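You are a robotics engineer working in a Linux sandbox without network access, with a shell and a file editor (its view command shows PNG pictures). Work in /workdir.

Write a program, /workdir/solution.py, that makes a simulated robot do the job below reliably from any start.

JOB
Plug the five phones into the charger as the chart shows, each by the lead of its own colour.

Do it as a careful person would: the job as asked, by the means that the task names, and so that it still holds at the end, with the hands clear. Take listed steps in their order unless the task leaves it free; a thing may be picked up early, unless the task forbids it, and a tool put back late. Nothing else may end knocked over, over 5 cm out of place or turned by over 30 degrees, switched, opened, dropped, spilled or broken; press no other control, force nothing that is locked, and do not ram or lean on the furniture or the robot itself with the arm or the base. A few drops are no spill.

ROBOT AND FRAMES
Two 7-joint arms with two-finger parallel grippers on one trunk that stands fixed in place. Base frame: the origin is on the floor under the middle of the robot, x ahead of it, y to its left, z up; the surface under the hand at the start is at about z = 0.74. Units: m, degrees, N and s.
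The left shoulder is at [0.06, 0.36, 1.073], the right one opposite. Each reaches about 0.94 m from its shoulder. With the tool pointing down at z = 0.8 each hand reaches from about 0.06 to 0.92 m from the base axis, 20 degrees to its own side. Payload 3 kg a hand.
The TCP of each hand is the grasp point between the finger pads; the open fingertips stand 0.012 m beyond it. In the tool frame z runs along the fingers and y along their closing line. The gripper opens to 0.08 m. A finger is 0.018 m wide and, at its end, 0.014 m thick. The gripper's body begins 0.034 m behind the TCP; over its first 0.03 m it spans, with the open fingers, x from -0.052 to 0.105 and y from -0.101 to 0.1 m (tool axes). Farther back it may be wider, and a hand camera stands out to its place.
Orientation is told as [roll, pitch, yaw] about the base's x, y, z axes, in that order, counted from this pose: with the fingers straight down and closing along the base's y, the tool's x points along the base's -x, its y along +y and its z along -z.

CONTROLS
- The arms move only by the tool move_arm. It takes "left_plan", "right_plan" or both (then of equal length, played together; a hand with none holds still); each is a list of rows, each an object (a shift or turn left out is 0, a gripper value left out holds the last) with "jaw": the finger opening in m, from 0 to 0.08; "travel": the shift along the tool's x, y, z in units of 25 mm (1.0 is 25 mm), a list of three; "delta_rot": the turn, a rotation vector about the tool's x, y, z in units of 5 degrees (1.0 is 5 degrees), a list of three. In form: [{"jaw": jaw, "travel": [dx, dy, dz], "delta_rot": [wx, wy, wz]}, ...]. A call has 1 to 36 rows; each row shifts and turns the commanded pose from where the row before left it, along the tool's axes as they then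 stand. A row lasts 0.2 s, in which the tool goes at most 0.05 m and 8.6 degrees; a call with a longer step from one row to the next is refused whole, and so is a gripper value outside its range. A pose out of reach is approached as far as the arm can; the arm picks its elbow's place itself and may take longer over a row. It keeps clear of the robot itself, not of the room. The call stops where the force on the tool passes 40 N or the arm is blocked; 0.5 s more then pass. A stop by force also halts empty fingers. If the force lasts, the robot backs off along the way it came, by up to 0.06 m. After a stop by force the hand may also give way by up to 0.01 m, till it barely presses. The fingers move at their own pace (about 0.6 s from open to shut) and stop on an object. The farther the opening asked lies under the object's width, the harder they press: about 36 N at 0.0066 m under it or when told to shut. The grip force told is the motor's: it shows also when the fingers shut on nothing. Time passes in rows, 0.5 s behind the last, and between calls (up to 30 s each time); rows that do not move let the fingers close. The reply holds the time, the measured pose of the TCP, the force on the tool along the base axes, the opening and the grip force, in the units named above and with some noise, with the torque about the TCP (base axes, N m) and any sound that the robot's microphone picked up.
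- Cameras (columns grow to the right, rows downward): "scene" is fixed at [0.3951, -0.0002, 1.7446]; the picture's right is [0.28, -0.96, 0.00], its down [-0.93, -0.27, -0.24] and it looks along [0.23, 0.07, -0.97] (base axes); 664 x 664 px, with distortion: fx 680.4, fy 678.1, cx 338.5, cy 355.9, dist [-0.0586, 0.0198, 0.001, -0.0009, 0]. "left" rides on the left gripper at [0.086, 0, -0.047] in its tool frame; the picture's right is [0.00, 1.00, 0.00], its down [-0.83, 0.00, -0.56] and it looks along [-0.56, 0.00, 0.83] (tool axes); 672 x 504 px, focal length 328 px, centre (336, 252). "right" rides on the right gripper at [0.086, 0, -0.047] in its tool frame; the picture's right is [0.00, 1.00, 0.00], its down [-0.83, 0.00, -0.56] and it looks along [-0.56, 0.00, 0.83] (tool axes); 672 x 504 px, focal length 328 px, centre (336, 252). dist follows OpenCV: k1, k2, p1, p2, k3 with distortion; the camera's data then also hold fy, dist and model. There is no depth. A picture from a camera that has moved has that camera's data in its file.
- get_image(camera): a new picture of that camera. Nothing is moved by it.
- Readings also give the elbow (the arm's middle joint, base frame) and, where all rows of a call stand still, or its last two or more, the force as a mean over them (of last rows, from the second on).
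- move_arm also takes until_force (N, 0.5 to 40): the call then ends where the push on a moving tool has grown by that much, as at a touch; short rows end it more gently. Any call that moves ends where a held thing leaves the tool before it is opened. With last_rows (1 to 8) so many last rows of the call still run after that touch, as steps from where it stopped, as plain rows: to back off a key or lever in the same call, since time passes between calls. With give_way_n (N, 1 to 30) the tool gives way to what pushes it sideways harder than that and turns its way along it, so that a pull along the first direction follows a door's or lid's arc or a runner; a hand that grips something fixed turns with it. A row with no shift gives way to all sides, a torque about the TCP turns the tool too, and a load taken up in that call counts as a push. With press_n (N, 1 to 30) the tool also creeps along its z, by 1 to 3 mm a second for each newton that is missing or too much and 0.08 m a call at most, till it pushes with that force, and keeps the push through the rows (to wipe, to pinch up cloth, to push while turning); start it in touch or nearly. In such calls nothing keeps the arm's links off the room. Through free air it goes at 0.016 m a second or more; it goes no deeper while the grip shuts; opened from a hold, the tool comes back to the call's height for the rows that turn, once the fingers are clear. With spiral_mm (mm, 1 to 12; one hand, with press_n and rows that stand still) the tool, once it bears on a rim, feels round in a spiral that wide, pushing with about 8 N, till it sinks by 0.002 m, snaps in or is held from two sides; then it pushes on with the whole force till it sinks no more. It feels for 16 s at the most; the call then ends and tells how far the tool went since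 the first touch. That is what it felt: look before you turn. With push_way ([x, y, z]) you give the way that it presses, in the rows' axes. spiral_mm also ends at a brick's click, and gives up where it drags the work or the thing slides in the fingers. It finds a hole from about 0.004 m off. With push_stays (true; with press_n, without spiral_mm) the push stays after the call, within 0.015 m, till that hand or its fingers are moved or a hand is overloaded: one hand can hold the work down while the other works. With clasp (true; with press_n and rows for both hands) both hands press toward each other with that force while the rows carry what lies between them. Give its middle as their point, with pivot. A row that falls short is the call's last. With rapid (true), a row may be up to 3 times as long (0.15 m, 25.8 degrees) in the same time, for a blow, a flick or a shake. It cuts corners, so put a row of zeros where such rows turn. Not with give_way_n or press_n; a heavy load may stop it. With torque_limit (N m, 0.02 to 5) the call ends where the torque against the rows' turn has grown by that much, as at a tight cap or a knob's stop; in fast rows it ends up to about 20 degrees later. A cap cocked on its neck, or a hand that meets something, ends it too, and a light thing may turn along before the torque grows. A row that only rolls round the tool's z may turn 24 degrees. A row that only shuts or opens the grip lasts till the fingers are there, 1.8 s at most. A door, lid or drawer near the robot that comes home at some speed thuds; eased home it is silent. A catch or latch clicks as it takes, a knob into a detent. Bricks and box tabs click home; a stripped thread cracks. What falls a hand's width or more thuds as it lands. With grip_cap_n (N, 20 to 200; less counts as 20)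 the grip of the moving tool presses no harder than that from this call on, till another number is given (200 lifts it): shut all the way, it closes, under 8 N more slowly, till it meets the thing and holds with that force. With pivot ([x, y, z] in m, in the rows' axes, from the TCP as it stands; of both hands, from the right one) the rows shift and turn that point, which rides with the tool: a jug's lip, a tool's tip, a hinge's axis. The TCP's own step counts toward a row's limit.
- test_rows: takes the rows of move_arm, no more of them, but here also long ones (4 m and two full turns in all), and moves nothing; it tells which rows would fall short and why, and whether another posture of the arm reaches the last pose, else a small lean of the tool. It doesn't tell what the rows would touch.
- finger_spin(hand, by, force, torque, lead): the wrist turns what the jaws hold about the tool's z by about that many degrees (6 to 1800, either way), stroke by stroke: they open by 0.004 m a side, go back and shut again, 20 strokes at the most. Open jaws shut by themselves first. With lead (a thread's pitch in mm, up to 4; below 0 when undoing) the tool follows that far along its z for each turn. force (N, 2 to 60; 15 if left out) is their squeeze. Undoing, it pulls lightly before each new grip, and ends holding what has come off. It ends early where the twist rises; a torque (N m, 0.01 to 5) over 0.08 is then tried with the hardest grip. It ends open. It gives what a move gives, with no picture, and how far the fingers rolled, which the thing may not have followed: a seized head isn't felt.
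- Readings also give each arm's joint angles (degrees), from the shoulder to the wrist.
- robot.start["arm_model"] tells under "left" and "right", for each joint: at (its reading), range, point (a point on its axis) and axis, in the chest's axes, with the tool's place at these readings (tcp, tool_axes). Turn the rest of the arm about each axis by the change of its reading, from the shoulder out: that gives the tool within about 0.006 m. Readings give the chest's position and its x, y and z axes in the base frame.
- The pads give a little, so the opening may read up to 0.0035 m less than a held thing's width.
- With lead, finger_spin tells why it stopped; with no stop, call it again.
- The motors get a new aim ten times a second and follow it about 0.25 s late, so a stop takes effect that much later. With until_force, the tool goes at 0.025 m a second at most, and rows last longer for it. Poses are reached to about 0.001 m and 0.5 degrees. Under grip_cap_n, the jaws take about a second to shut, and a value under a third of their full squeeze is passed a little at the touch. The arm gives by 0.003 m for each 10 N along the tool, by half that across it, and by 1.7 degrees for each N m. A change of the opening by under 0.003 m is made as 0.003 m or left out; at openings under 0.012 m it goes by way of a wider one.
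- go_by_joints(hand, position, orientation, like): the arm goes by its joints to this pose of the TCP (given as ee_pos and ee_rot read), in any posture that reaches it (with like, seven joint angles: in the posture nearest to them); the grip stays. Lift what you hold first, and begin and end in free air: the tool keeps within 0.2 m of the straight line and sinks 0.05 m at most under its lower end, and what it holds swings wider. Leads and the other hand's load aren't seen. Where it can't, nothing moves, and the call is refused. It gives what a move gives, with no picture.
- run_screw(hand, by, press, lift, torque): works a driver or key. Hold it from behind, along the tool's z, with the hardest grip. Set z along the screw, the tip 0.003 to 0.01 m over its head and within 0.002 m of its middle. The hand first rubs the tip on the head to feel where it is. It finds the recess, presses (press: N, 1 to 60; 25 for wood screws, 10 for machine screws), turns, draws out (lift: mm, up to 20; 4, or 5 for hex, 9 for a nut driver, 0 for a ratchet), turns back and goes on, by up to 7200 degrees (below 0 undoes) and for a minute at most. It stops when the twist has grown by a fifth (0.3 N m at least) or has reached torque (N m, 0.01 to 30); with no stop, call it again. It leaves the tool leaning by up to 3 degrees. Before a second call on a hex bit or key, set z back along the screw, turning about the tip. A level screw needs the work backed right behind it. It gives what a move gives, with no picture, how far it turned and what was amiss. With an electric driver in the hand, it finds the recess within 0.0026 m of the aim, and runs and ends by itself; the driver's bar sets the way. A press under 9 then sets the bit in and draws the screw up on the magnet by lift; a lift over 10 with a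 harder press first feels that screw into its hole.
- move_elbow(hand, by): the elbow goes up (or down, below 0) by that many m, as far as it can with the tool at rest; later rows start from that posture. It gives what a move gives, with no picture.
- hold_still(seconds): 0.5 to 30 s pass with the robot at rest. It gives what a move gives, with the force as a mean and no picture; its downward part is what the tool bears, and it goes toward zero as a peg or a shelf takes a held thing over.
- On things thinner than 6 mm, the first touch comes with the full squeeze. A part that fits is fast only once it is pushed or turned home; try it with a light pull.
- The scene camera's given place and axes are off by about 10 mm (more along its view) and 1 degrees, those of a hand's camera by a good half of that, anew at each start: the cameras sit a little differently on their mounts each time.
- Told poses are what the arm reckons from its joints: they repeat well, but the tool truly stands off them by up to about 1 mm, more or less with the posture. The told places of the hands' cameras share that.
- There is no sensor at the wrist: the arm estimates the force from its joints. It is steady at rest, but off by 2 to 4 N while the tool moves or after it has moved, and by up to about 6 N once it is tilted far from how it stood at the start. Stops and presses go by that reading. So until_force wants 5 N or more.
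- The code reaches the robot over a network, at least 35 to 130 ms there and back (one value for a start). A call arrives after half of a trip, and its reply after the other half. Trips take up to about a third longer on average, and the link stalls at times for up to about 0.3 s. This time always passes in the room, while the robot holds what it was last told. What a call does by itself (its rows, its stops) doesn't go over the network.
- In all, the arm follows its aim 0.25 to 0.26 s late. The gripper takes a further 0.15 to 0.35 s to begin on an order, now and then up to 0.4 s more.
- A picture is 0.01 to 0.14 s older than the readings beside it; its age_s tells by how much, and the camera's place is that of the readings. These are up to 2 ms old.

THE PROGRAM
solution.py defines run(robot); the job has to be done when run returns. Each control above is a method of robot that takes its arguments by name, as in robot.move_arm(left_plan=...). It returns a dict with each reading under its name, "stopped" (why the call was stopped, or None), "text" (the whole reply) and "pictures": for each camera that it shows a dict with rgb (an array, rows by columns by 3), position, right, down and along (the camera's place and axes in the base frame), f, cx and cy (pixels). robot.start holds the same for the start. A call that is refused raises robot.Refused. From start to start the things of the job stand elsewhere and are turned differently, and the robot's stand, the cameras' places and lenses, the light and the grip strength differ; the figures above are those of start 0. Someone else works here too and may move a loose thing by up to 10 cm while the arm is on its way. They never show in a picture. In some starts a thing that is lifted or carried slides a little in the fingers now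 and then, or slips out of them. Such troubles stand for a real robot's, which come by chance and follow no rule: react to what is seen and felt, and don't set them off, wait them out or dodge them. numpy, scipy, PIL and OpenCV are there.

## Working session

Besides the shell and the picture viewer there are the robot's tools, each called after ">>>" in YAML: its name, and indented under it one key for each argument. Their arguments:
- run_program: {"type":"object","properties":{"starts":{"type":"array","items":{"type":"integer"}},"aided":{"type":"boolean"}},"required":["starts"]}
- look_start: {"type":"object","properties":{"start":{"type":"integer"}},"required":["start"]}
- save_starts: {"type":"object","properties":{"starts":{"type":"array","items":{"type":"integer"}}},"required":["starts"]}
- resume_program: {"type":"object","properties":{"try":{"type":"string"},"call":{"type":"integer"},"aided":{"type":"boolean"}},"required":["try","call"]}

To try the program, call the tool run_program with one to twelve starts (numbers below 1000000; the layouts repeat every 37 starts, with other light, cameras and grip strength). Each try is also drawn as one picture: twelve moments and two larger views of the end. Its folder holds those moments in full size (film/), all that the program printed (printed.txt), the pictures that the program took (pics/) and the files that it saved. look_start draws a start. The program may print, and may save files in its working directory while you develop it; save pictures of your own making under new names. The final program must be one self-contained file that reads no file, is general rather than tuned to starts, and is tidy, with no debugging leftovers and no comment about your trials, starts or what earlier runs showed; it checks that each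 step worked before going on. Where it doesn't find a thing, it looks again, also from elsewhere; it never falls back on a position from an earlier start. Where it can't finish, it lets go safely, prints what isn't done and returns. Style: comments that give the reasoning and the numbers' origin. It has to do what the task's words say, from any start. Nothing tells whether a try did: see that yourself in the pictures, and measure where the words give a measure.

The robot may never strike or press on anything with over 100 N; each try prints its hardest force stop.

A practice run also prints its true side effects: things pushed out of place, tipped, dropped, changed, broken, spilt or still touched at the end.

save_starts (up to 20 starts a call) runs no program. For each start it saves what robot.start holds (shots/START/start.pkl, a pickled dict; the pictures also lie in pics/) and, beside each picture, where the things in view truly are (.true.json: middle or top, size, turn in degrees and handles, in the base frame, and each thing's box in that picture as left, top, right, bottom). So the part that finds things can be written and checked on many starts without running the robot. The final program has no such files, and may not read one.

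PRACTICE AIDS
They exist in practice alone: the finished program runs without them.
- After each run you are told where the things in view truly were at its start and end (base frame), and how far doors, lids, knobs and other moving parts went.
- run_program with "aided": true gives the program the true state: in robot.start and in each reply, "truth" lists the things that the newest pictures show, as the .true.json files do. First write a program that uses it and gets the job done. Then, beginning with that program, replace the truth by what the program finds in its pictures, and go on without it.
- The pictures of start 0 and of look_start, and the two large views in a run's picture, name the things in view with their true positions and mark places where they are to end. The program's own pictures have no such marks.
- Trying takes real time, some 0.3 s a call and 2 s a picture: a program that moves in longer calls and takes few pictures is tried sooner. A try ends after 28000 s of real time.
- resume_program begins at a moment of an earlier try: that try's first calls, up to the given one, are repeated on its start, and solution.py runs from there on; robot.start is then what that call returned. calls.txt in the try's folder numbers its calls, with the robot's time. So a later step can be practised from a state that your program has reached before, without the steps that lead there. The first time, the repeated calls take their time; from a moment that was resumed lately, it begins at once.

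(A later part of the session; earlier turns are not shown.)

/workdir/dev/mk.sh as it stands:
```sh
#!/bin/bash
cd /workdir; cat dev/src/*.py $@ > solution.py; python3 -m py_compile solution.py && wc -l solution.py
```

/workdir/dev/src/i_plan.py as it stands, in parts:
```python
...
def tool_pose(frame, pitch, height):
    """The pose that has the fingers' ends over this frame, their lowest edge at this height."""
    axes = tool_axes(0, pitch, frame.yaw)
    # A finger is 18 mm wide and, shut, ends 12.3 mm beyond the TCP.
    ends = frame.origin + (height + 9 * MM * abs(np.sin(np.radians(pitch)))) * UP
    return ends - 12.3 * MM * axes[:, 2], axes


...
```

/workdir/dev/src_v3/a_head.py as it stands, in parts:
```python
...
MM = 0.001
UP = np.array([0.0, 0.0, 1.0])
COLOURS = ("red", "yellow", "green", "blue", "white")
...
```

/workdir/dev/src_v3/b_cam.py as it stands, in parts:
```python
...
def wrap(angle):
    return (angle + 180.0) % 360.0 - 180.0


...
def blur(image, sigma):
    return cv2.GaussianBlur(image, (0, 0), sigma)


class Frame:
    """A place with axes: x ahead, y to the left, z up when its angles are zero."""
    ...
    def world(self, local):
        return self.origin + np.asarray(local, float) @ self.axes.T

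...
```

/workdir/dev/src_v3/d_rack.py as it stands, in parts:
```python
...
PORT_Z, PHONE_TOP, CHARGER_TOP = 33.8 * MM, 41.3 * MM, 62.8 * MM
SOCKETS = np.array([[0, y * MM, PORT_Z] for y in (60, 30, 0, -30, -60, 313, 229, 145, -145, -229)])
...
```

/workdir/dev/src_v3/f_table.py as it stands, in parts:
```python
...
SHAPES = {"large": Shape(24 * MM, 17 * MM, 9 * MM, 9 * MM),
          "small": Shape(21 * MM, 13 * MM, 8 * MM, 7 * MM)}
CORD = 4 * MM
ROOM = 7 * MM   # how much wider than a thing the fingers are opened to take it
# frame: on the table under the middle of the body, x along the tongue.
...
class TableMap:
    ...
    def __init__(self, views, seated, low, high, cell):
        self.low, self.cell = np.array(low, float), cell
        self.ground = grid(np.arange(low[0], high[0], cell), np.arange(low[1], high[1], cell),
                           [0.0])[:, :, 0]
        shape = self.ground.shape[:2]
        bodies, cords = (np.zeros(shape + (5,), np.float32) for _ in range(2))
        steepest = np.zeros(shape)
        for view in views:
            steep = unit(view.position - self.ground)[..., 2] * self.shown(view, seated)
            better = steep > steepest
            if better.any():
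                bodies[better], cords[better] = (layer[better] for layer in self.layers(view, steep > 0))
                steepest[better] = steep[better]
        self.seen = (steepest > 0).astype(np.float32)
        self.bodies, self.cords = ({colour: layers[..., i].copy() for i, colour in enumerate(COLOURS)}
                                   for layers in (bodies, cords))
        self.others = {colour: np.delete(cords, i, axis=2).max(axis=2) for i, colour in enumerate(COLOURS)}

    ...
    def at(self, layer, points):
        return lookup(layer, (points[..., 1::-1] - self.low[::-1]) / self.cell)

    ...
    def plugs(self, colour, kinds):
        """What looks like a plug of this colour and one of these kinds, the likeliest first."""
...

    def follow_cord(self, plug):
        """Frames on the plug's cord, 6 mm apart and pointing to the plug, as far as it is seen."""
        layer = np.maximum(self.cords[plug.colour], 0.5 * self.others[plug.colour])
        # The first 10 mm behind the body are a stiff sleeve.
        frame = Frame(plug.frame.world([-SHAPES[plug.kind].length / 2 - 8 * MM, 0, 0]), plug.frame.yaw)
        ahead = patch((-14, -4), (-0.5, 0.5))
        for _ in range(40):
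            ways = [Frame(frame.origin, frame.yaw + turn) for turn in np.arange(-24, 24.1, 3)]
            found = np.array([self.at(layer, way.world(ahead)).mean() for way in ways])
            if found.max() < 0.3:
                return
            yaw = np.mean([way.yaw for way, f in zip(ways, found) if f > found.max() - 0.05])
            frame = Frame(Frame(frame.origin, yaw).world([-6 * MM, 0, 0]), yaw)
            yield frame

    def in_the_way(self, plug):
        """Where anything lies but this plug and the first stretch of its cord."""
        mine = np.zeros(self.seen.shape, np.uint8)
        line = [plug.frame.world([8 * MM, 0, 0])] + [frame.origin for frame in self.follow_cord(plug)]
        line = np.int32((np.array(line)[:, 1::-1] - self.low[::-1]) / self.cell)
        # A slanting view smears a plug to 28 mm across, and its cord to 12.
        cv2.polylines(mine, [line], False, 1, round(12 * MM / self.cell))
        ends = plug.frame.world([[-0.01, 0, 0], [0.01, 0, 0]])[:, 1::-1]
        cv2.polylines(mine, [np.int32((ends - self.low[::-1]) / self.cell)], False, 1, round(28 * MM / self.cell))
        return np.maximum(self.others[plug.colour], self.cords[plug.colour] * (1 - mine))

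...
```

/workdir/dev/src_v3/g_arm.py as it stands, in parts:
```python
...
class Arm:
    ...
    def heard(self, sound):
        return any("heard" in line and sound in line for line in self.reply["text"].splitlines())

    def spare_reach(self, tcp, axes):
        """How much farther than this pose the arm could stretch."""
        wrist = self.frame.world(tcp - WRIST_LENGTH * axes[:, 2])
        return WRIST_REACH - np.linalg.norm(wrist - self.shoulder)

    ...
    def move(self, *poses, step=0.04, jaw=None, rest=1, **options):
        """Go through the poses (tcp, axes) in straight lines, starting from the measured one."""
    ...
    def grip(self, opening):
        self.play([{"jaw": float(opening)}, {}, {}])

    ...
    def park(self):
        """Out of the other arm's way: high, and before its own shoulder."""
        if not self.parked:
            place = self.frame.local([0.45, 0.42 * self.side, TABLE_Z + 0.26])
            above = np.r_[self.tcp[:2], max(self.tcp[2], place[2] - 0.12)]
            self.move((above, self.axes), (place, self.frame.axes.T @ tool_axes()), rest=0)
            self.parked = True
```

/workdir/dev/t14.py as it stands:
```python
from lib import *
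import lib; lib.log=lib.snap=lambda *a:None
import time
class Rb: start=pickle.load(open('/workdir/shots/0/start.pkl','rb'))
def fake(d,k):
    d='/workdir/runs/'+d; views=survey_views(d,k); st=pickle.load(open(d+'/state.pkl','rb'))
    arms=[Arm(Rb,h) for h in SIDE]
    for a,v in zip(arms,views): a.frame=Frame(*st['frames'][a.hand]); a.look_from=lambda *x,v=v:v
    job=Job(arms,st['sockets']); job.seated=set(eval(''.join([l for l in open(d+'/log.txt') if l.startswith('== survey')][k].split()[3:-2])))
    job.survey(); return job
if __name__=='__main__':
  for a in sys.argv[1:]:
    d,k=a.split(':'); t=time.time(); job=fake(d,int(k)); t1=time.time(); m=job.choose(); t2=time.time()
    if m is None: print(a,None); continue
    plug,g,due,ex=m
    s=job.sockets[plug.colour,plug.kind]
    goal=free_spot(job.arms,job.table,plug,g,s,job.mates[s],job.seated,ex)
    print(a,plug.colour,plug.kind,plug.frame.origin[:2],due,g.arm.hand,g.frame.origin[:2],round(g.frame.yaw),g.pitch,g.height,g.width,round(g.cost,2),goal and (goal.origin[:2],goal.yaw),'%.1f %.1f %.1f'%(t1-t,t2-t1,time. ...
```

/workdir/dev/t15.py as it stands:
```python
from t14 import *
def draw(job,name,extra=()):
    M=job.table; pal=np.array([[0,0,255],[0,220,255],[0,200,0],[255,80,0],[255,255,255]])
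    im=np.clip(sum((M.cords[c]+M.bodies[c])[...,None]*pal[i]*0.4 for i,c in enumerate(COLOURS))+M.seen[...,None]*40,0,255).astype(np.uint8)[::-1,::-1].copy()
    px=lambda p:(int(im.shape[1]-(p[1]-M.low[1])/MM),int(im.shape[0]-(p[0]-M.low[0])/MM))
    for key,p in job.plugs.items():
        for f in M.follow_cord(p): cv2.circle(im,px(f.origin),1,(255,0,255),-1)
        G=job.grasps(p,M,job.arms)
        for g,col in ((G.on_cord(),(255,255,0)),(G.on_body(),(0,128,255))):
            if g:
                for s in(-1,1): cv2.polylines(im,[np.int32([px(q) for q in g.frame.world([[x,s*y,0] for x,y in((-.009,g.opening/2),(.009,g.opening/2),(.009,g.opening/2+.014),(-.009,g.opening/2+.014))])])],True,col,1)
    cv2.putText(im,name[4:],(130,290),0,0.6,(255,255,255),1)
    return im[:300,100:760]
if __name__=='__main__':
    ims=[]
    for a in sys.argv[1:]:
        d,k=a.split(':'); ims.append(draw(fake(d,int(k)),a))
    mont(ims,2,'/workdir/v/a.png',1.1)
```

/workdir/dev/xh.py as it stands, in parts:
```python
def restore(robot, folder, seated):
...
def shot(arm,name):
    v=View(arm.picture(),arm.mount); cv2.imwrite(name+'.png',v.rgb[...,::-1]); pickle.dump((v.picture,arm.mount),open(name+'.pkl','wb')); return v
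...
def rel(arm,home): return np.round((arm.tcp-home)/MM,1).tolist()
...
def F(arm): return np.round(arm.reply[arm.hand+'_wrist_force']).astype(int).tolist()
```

View /workdir/v/a.png

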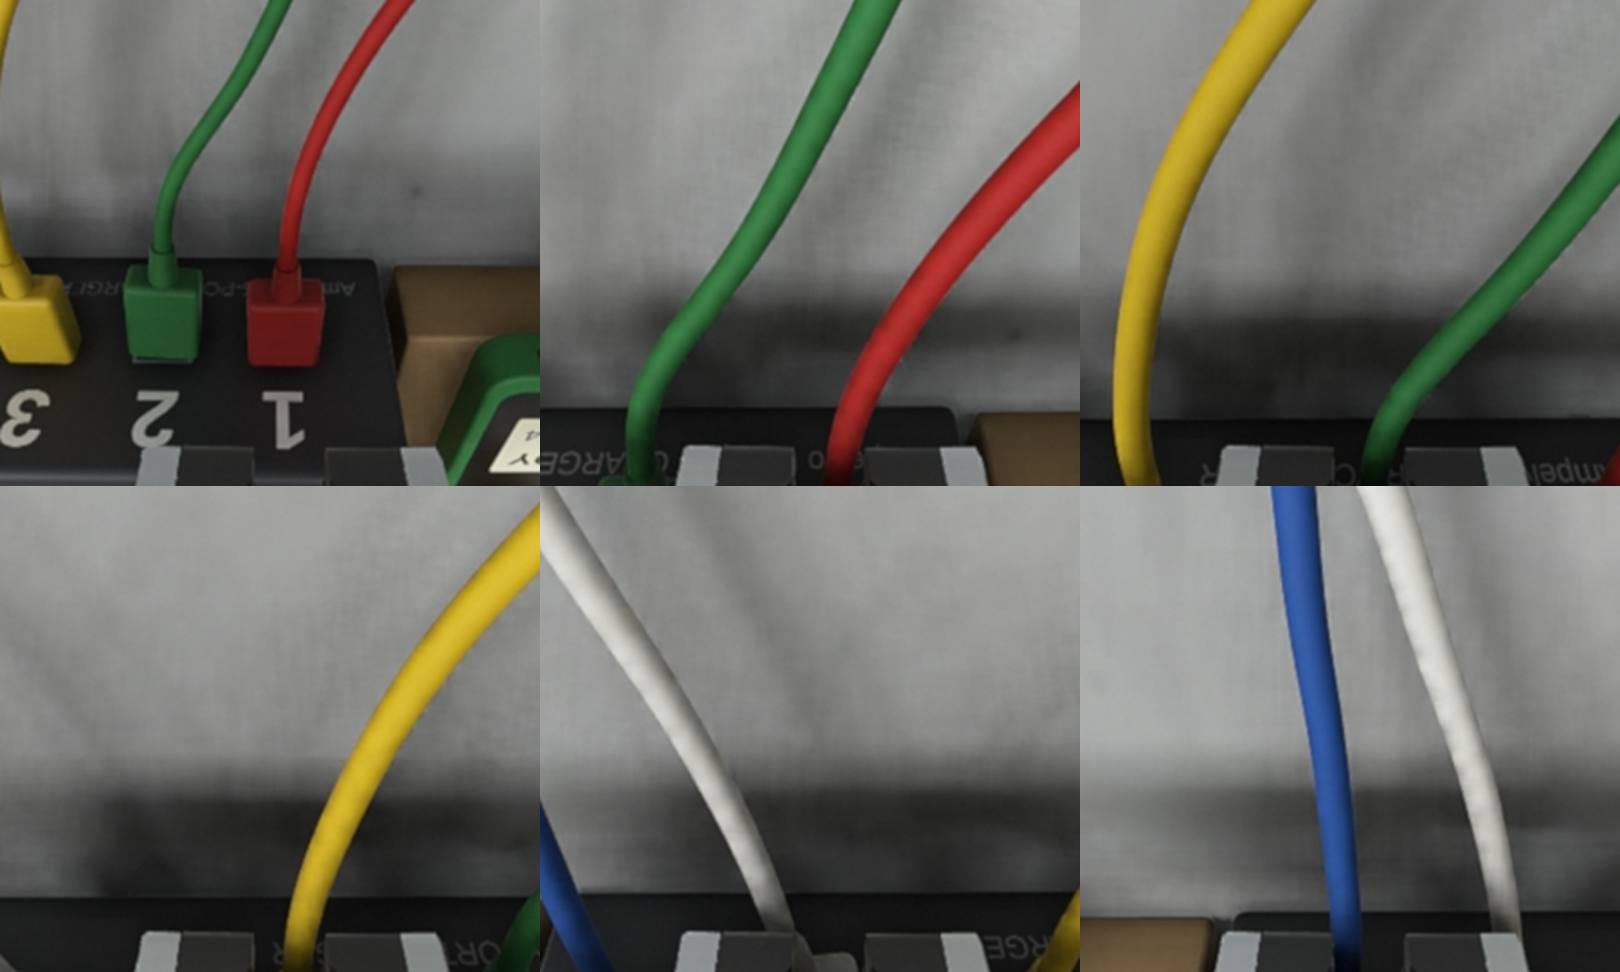

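```bash
cd /workdir; cat > dev/x21.py <<'E'
def rep(job,label):
    arm=job.arms[0]
    r=arm.robot.get_image(camera='scene')
    T={t['name']:t for t in r.get('truth',[])}
    print(label,[(n[0],t['centre'],t['yaw'],t['tilt']) for n,t in T.items() if 'large plug' in n])
def run(robot):
    job=restore(robot,FOLDER,range(10))
    rep(job,'before')
    for s in range(5):
        frame=Frame([-0.038,SOCKETS[s,1],0])
        arm=job.arms[0] if s<2 else job.arms[1]
        for o in job.arms:
            if o is not arm: o.park()
        tcp,axes=tool_pose(frame,-10,PORT_Z-4*MM)
        arm.move((tcp+0.05*UP,axes),jaw=0.022,rest=3)
        st=arm.move((tcp,axes),step=0.003,until_force=8)
        arm.grip(0.007)
        g=arm.gap,arm.reply[arm.hand+'_grasp_force']
        st2=arm.move((tcp+[0.012,0,0],axes),step=0.001,until_force=18,rest=0)
        print(s,bool(st),g,bool(st2),rel(arm,tcp),F(arm),arm.heard('snap'),arm.heard('pop'),round(arm.spare_reach(tcp,axes),3))
        shot(arm,'b%d'%s)
        arm.move((tcp,axes),jaw=0.012,step=0.003,rest=3)
        arm.move((tcp+0.05*UP,axes),step=0.005)
    shot(arm,'a0')
    arm.park()
    rep(job,'after')
FOLDER='023_start31'
E
dev/mk.sh dev/z_dev.py dev/xh.py dev/x21.py
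```

```text
1444 solution.py
```

>>> resume_program:
  try: "023_start31"
  call: 333
  aided: true

```text
start 31: the program ran to its end; ended at 676 s after 42 calls; force stops 0; side effects: none; picture: runs/026_start31/film.png
truly, at the start (base frame, m): red charging lead middle [0.615, 0.278, 0.742]; red small plug middle [0.75, 0.27, 0.744], turned -107.0 degrees; red large plug middle [0.731, 0.208, 0.744], turned -107.0 degrees; yellow charging lead middle [0.565, 0.083, 0.742]; yellow small plug middle [0.695, 0.121, 0.744], turned -87.0 degrees; yellow large plug middle [0.698, 0.057, 0.744], turned -87.0 degrees; green charging lead middle [0.611, -0.024, 0.742]; green small plug middle [0.737, -0.005, 0.744], turned -85.0 degrees; green large plug middle [0.743, -0.068, 0.744], turned -85.0 degrees; blue charging lead middle [0.539, -0.117, 0.742]; blue small plug middle [0.673, -0.134, 0.744], turned -83.0 degrees; blue large plug middle [0.666, -0.07, 0.744], turned -83.0 degrees; white charging lead middle [0.595, -0.28, 0.742]; white small plug middle [0.731, -0.281, 0.744], turned -76.0 degrees; white large plug middle [0.716, -0.218, 0.744], turned -76.0 degrees; boxed battery middle [0.699, 0.46, 0.748], turned -90.0 degrees
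truly, at the end (base frame, m): red charging lead middle [0.66, 0.131, 0.758]; red small plug middle [0.776, 0.257, 0.774], turned -90.0 degrees; red large plug middle [0.776, 0.004, 0.774], turned -90.0 degrees; yellow charging lead middle [0.657, 0.061, 0.756]; yellow small plug middle [0.776, 0.173, 0.774], turned -90.0 degrees; yellow large plug middle [0.776, -0.056, 0.774], turned -90.0 degrees; green charging lead middle [0.65, 0.047, 0.754]; green small plug middle [0.776, 0.089, 0.774], turned -90.0 degrees; green large plug middle [0.776, -0.026, 0.773], turned -90.0 degrees; blue charging lead middle [0.647, -0.163, 0.755]; blue small plug middle [0.776, -0.201, 0.774], turned -90.0 degrees; blue large plug middle [0.776, -0.116, 0.774], turned -90.0 degrees; white charging lead middle [0.653, -0.187, 0.757]; white small plug middle [0.776, -0.285, 0.774], turned -90.0 degrees; white large plug middle [0.776, -0.086, 0.773], turned -89.0 degrees; phone body middle [0.577, -0.568, 0.748], turned -90.0 degrees
truly, parts that move: brown box right front ear turns from 90 (shut) to 0 (open) degrees: -0 at the start, -0 to -0 on the way, -0 at the end
before [('r', [0.776, 0.004, 0.774], -91.0, 90), ('y', [0.776, -0.056, 0.774], -90.0, 92), ('g', [0.775, -0.025, 0.773], -95.0, 96), ('b', [0.776, -0.116, 0.774], -87.0, 90), ('w', [0.775, -0.088, 0.774], -78.0, 90)]
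0 False (0.008, 0.1) False [6.6, -0.4, -2.0] [-16, 3, 2] False False 0.054
1 False (0.0078, 0.1) True [5.7, -1.2, -2.1] [-4, -1, 1] False False 0.039
2 False (0.0073, 0.0) True [5.2, 1.1, -1.3] [-3, -1, 0] False False 0.077
3 False (0.0065, 0.1) True [5.2, 1.1, -1.3] [-4, 0, 1] False False 0.089
4 False (0.0071, 0.0) False [5.5, 1.2, -2.2] [-18, -1, 1] False False 0.1
after [('r', [0.776, 0.004, 0.774], -90.0, 92), ('y', [0.776, -0.056, 0.774], -90.0, 92), ('g', [0.776, -0.026, 0.773], -90.0, 94), ('b', [0.776, -0.116, 0.774], -90.0, 90), ('w', [0.776, -0.086, 0.773], -89.0, 93)]
```

```bash
cd /workdir; cp -r dev/src dev/src_v4; python3 - <<'E'
import re
p='dev/src/f_table.py'; s=open(p).read()
a=s.index('    def follow_cord'); b=s.index('    def in_the_way')
s=s[:a]+'''    def trace(self, colour, starts):
        """Frames on the cord of this colour, STEP apart, from one of the frames in starts
        backward as far as it is seen. Many ways are tried side by side, so that the cord
        is found again behind a crossing."""
        seen = np.clip(2 * blur(self.cords[colour], 1.5 * MM / self.cell), 0, 1.5)
        gain = np.maximum(seen - 0.7, 0.5 * np.maximum(self.others[colour], 1 - self.seen) - 0.7)
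        turns = np.arange(-36.0, 36.1, 6)
        paths = np.array([[[*start.origin[:2], start.yaw]] for start in starts])
        scores, best = np.zeros(len(paths)), (0.0, paths[0])
        for _ in range(round(CORD_LENGTH / STEP)):
            yaws = paths[:, -1, 2:] + turns
            ways = np.stack([np.cos(np.radians(yaws)), np.sin(np.radians(yaws))], axis=-1)
            places = paths[:, -1:, :2] - STEP * ways
            # A stretch that was passed before does not count again.
            fresh = np.all(np.linalg.norm(places[:, :, None] - paths[:, None, :-2, :2], axis=-1) > 5 * MM, axis=-1)
            new = (scores[:, None] + np.where(fresh, self.at(gain, places), -0.7) - (turns / 36) ** 2).ravel()
            ends = np.dstack([places, yaws]).reshape(-1, 3)
            # Of the ways that end alike, within 2 mm and 12 degrees, the best one goes on.
            order = np.argsort(-new)
            keep = order[np.sort(np.unique(ends[order] // [2 * MM, 2 * MM, 12], axis=0, return_index=True)[1])[:80]]
            paths, scores = np.hstack([paths[keep // len(turns)], ends[keep, None]]), new[keep]
            best = max(best, (scores[0], paths[0]), key=lambda entry: entry[0])
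            if scores[0] < best[0] - 5:
                break
        path = best[1]
        yaws = (path[1:, 2] + np.r_[path[2:, 2], path[-1, 2]][:len(path) - 1]) / 2
        return [Frame([x, y, 0], wrap(yaw)) for (x, y, _), yaw in zip(path[1:], yaws)]

    def follow_cord(self, plug):
        """The frames on a plug's cord; they point to the plug."""
        # The first 10 mm behind the body are a stiff sleeve.
        return self.trace(plug.colour, [Frame(plug.frame.world([-SHAPES[plug.kind].length / 2 - 8 * MM, 0, 0]),
                                              plug.frame.yaw)])

'''+s[b:]
s=s.replace("CORD = 4 * MM\n","CORD, CORD_LENGTH = 4 * MM, 0.44\nSTEP = 6 * MM   # between the points at which a cord is followed\n")
s=s.replace("        self.others = {","        self.follow_cord = functools.cache(self.follow_cord)\n        self.others = {")
open(p,'w').write(s)
E
cat dev/lib.py; cd dev; time python3 t15.py 023_start17:13 023_start20:12 023_start20:6 023_start23:9 020_start22:11 022_start17:10
```

```text
import glob,pickle,sys,os
sys.path.insert(0,'/workdir/dev')
from mont import mont
for _f in sorted(glob.glob('/workdir/dev/src/*.py')): exec(compile(open(_f).read(),_f,'exec'))
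np.set_printoptions(precision=4,suppress=True,linewidth=160)
def oldlog(d):
    out={}
    for tag,h,r,l in pickle.load(open(d+'/log.pkl','rb')):
        p=dict(r['pictures'][h],tcp=np.array(l[h+'_ee_pos']),tool_axes=tool_axes(*l[h+'_ee_rot']),gap=l[h+'_finger_gap'],truth=r.get('truth'))
        out.setdefault(h,{}).setdefault(tag,[]).append(p)
    return out
def load10():
    out={}
    for d in sorted(glob.glob('/workdir/runs/010_*')):
        out[int(d.split('start')[1])]=pickle.load(open(d+'/log.pkl','rb'))
    return out
def local_view(p,o):
    F=Frame(o['rack'][0]-[0,0,PORT_Z],o['rack'][1])
    q=dict(p,position=F.local(p['position']),tcp=F.local(p['tcp']),tool_axes=F.axes.T@p['tool_axes'],**{k:p[k]@F.axes for k in('right','down','along')})
    v=View(q,o['mount']); v.frame=F; return v
import json
def run_views(d):
    """all program pictures of a run as Views (tcp/tool axes derived from the camera), with their times"""
    st=pickle.load(open(d+'/state.pkl','rb'))
    times=[float(l.split()[1]) for l in open(d+'/calls.txt') if 'get_image' in l]
    fs=sorted(glob.glob(d+'/pics/*.png'),key=lambda n:int(n.split('/')[-1].split('_')[0]))[3:]
    def mk(f):
        h='left' if 'left' in f else 'right'; F=Frame(*st['frames'][h]); j=json.load(open(f[:-3]+'json'))
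        ref=[p for p in st['last']][0]; C=np.column_stack([ref[k] for k in('right','down','along')]); T=C.T@ref['tool_axes']; off=(ref['tcp']-ref['position'])@C
        p=dict(j,rgb=cv2.imread(f)[...,::-1].copy(),position=F.local(j['position']),gap=0.08,**{k:np.array(j[k])@F.axes for k in('right','down','along')})
        C=np.column_stack([p[k] for k in('right','down','along')]); p['tool_axes']=C@T; p['tcp']=p['position']+C@off
        return View(p,st['mounts'][h])
    return [(t,f,(lambda f=f:mk(f))) for t,f in zip(times,fs)],st
def survey_views(d,k):
    vs,st=run_views(d); t=[int(l.split()[-1]) for l in open(d+'/log.txt') if l.startswith('== survey')][k]
    i=min(range(len(vs)),key=lambda i:abs(vs[i][0]-t-0.5)+(0 if 'left' in vs[i][1] else 99))
    j=i+1 if i+1<len(vs) and 'right' in vs[i+1][1] and vs[i+1][0]-vs[i][0]<min(6,vs[i][0]-vs[i-1][0]) else i-1
    return [vs[i][2](),vs[j][2]()]
real	0m15.645s
user	0m12.304s
sys	0m1.159s
```

View /workdir/v/a.png

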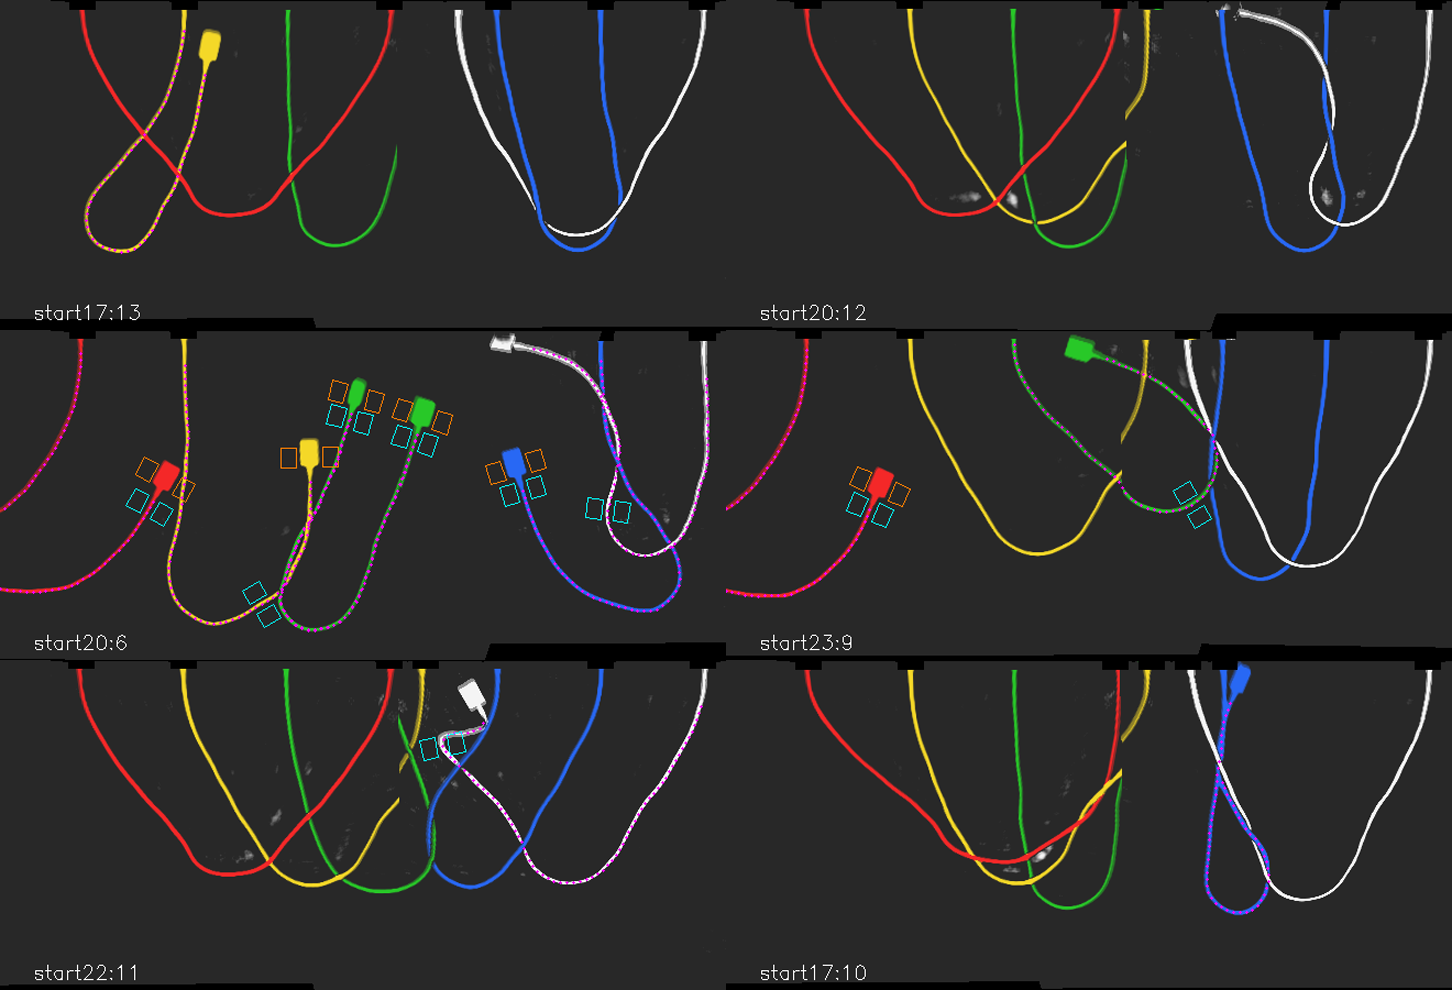

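```bash
cd /workdir/dev; cat > t16.py <<'E'
from t14 import *
for d in ('023_start23','023_start31','023_start20','023_start28'):
    job=fake(d,0); out=[]
    for c in COLOURS:
        p,q=job.plugs[c,'large'],job.plugs[c,'small']
        fr=job.table.follow_cord(p)
        dist=[np.linalg.norm(f.origin-q.frame.origin) for f in fr]; k=int(np.argmin(dist))
        out.append((c[0],len(fr),round(0.02+(k+1)*0.006+0*dist[k],3),round(dist[k],3)))
    print(d,out)
E
python3 t16.py
```

```text
023_start23 [('r', 25, np.float64(0.026), np.float64(0.069)), ('y', 21, np.float64(0.026), np.float64(0.07)), ('g', 73, np.float64(0.458), np.float64(0.023)), ('b', 73, np.float64(0.458), np.float64(0.024)), ('w', 9, np.float64(0.026), np.float64(0.069))]
023_start31 [('r', 73, np.float64(0.458), np.float64(0.024)), ('y', 29, np.float64(0.026), np.float64(0.07)), ('g', 73, np.float64(0.458), np.float64(0.022)), ('b', 25, np.float64(0.026), np.float64(0.069)), ('w', 36, np.float64(0.026), np.float64(0.069))]
023_start20 [('r', 23, np.float64(0.026), np.float64(0.049)), ('y', 28, np.float64(0.026), np.float64(0.068)), ('g', 73, np.float64(0.458), np.float64(0.02)), ('b', 29, np.float64(0.026), np.float64(0.067)), ('w', 73, np.float64(0.458), np.float64(0.029))]
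023_start28 [('r', 73, np.float64(0.458), np.float64(0.024)), ('y', 26, np.float64(0.026), np.float64(0.07)), ('g', 73, np.float64(0.458), np.float64(0.021)), ('b', 73, np.float64(0.458), np.float64(0.023)), ('w', 17, np.float64(0.026), np.float64(0.069))]
```

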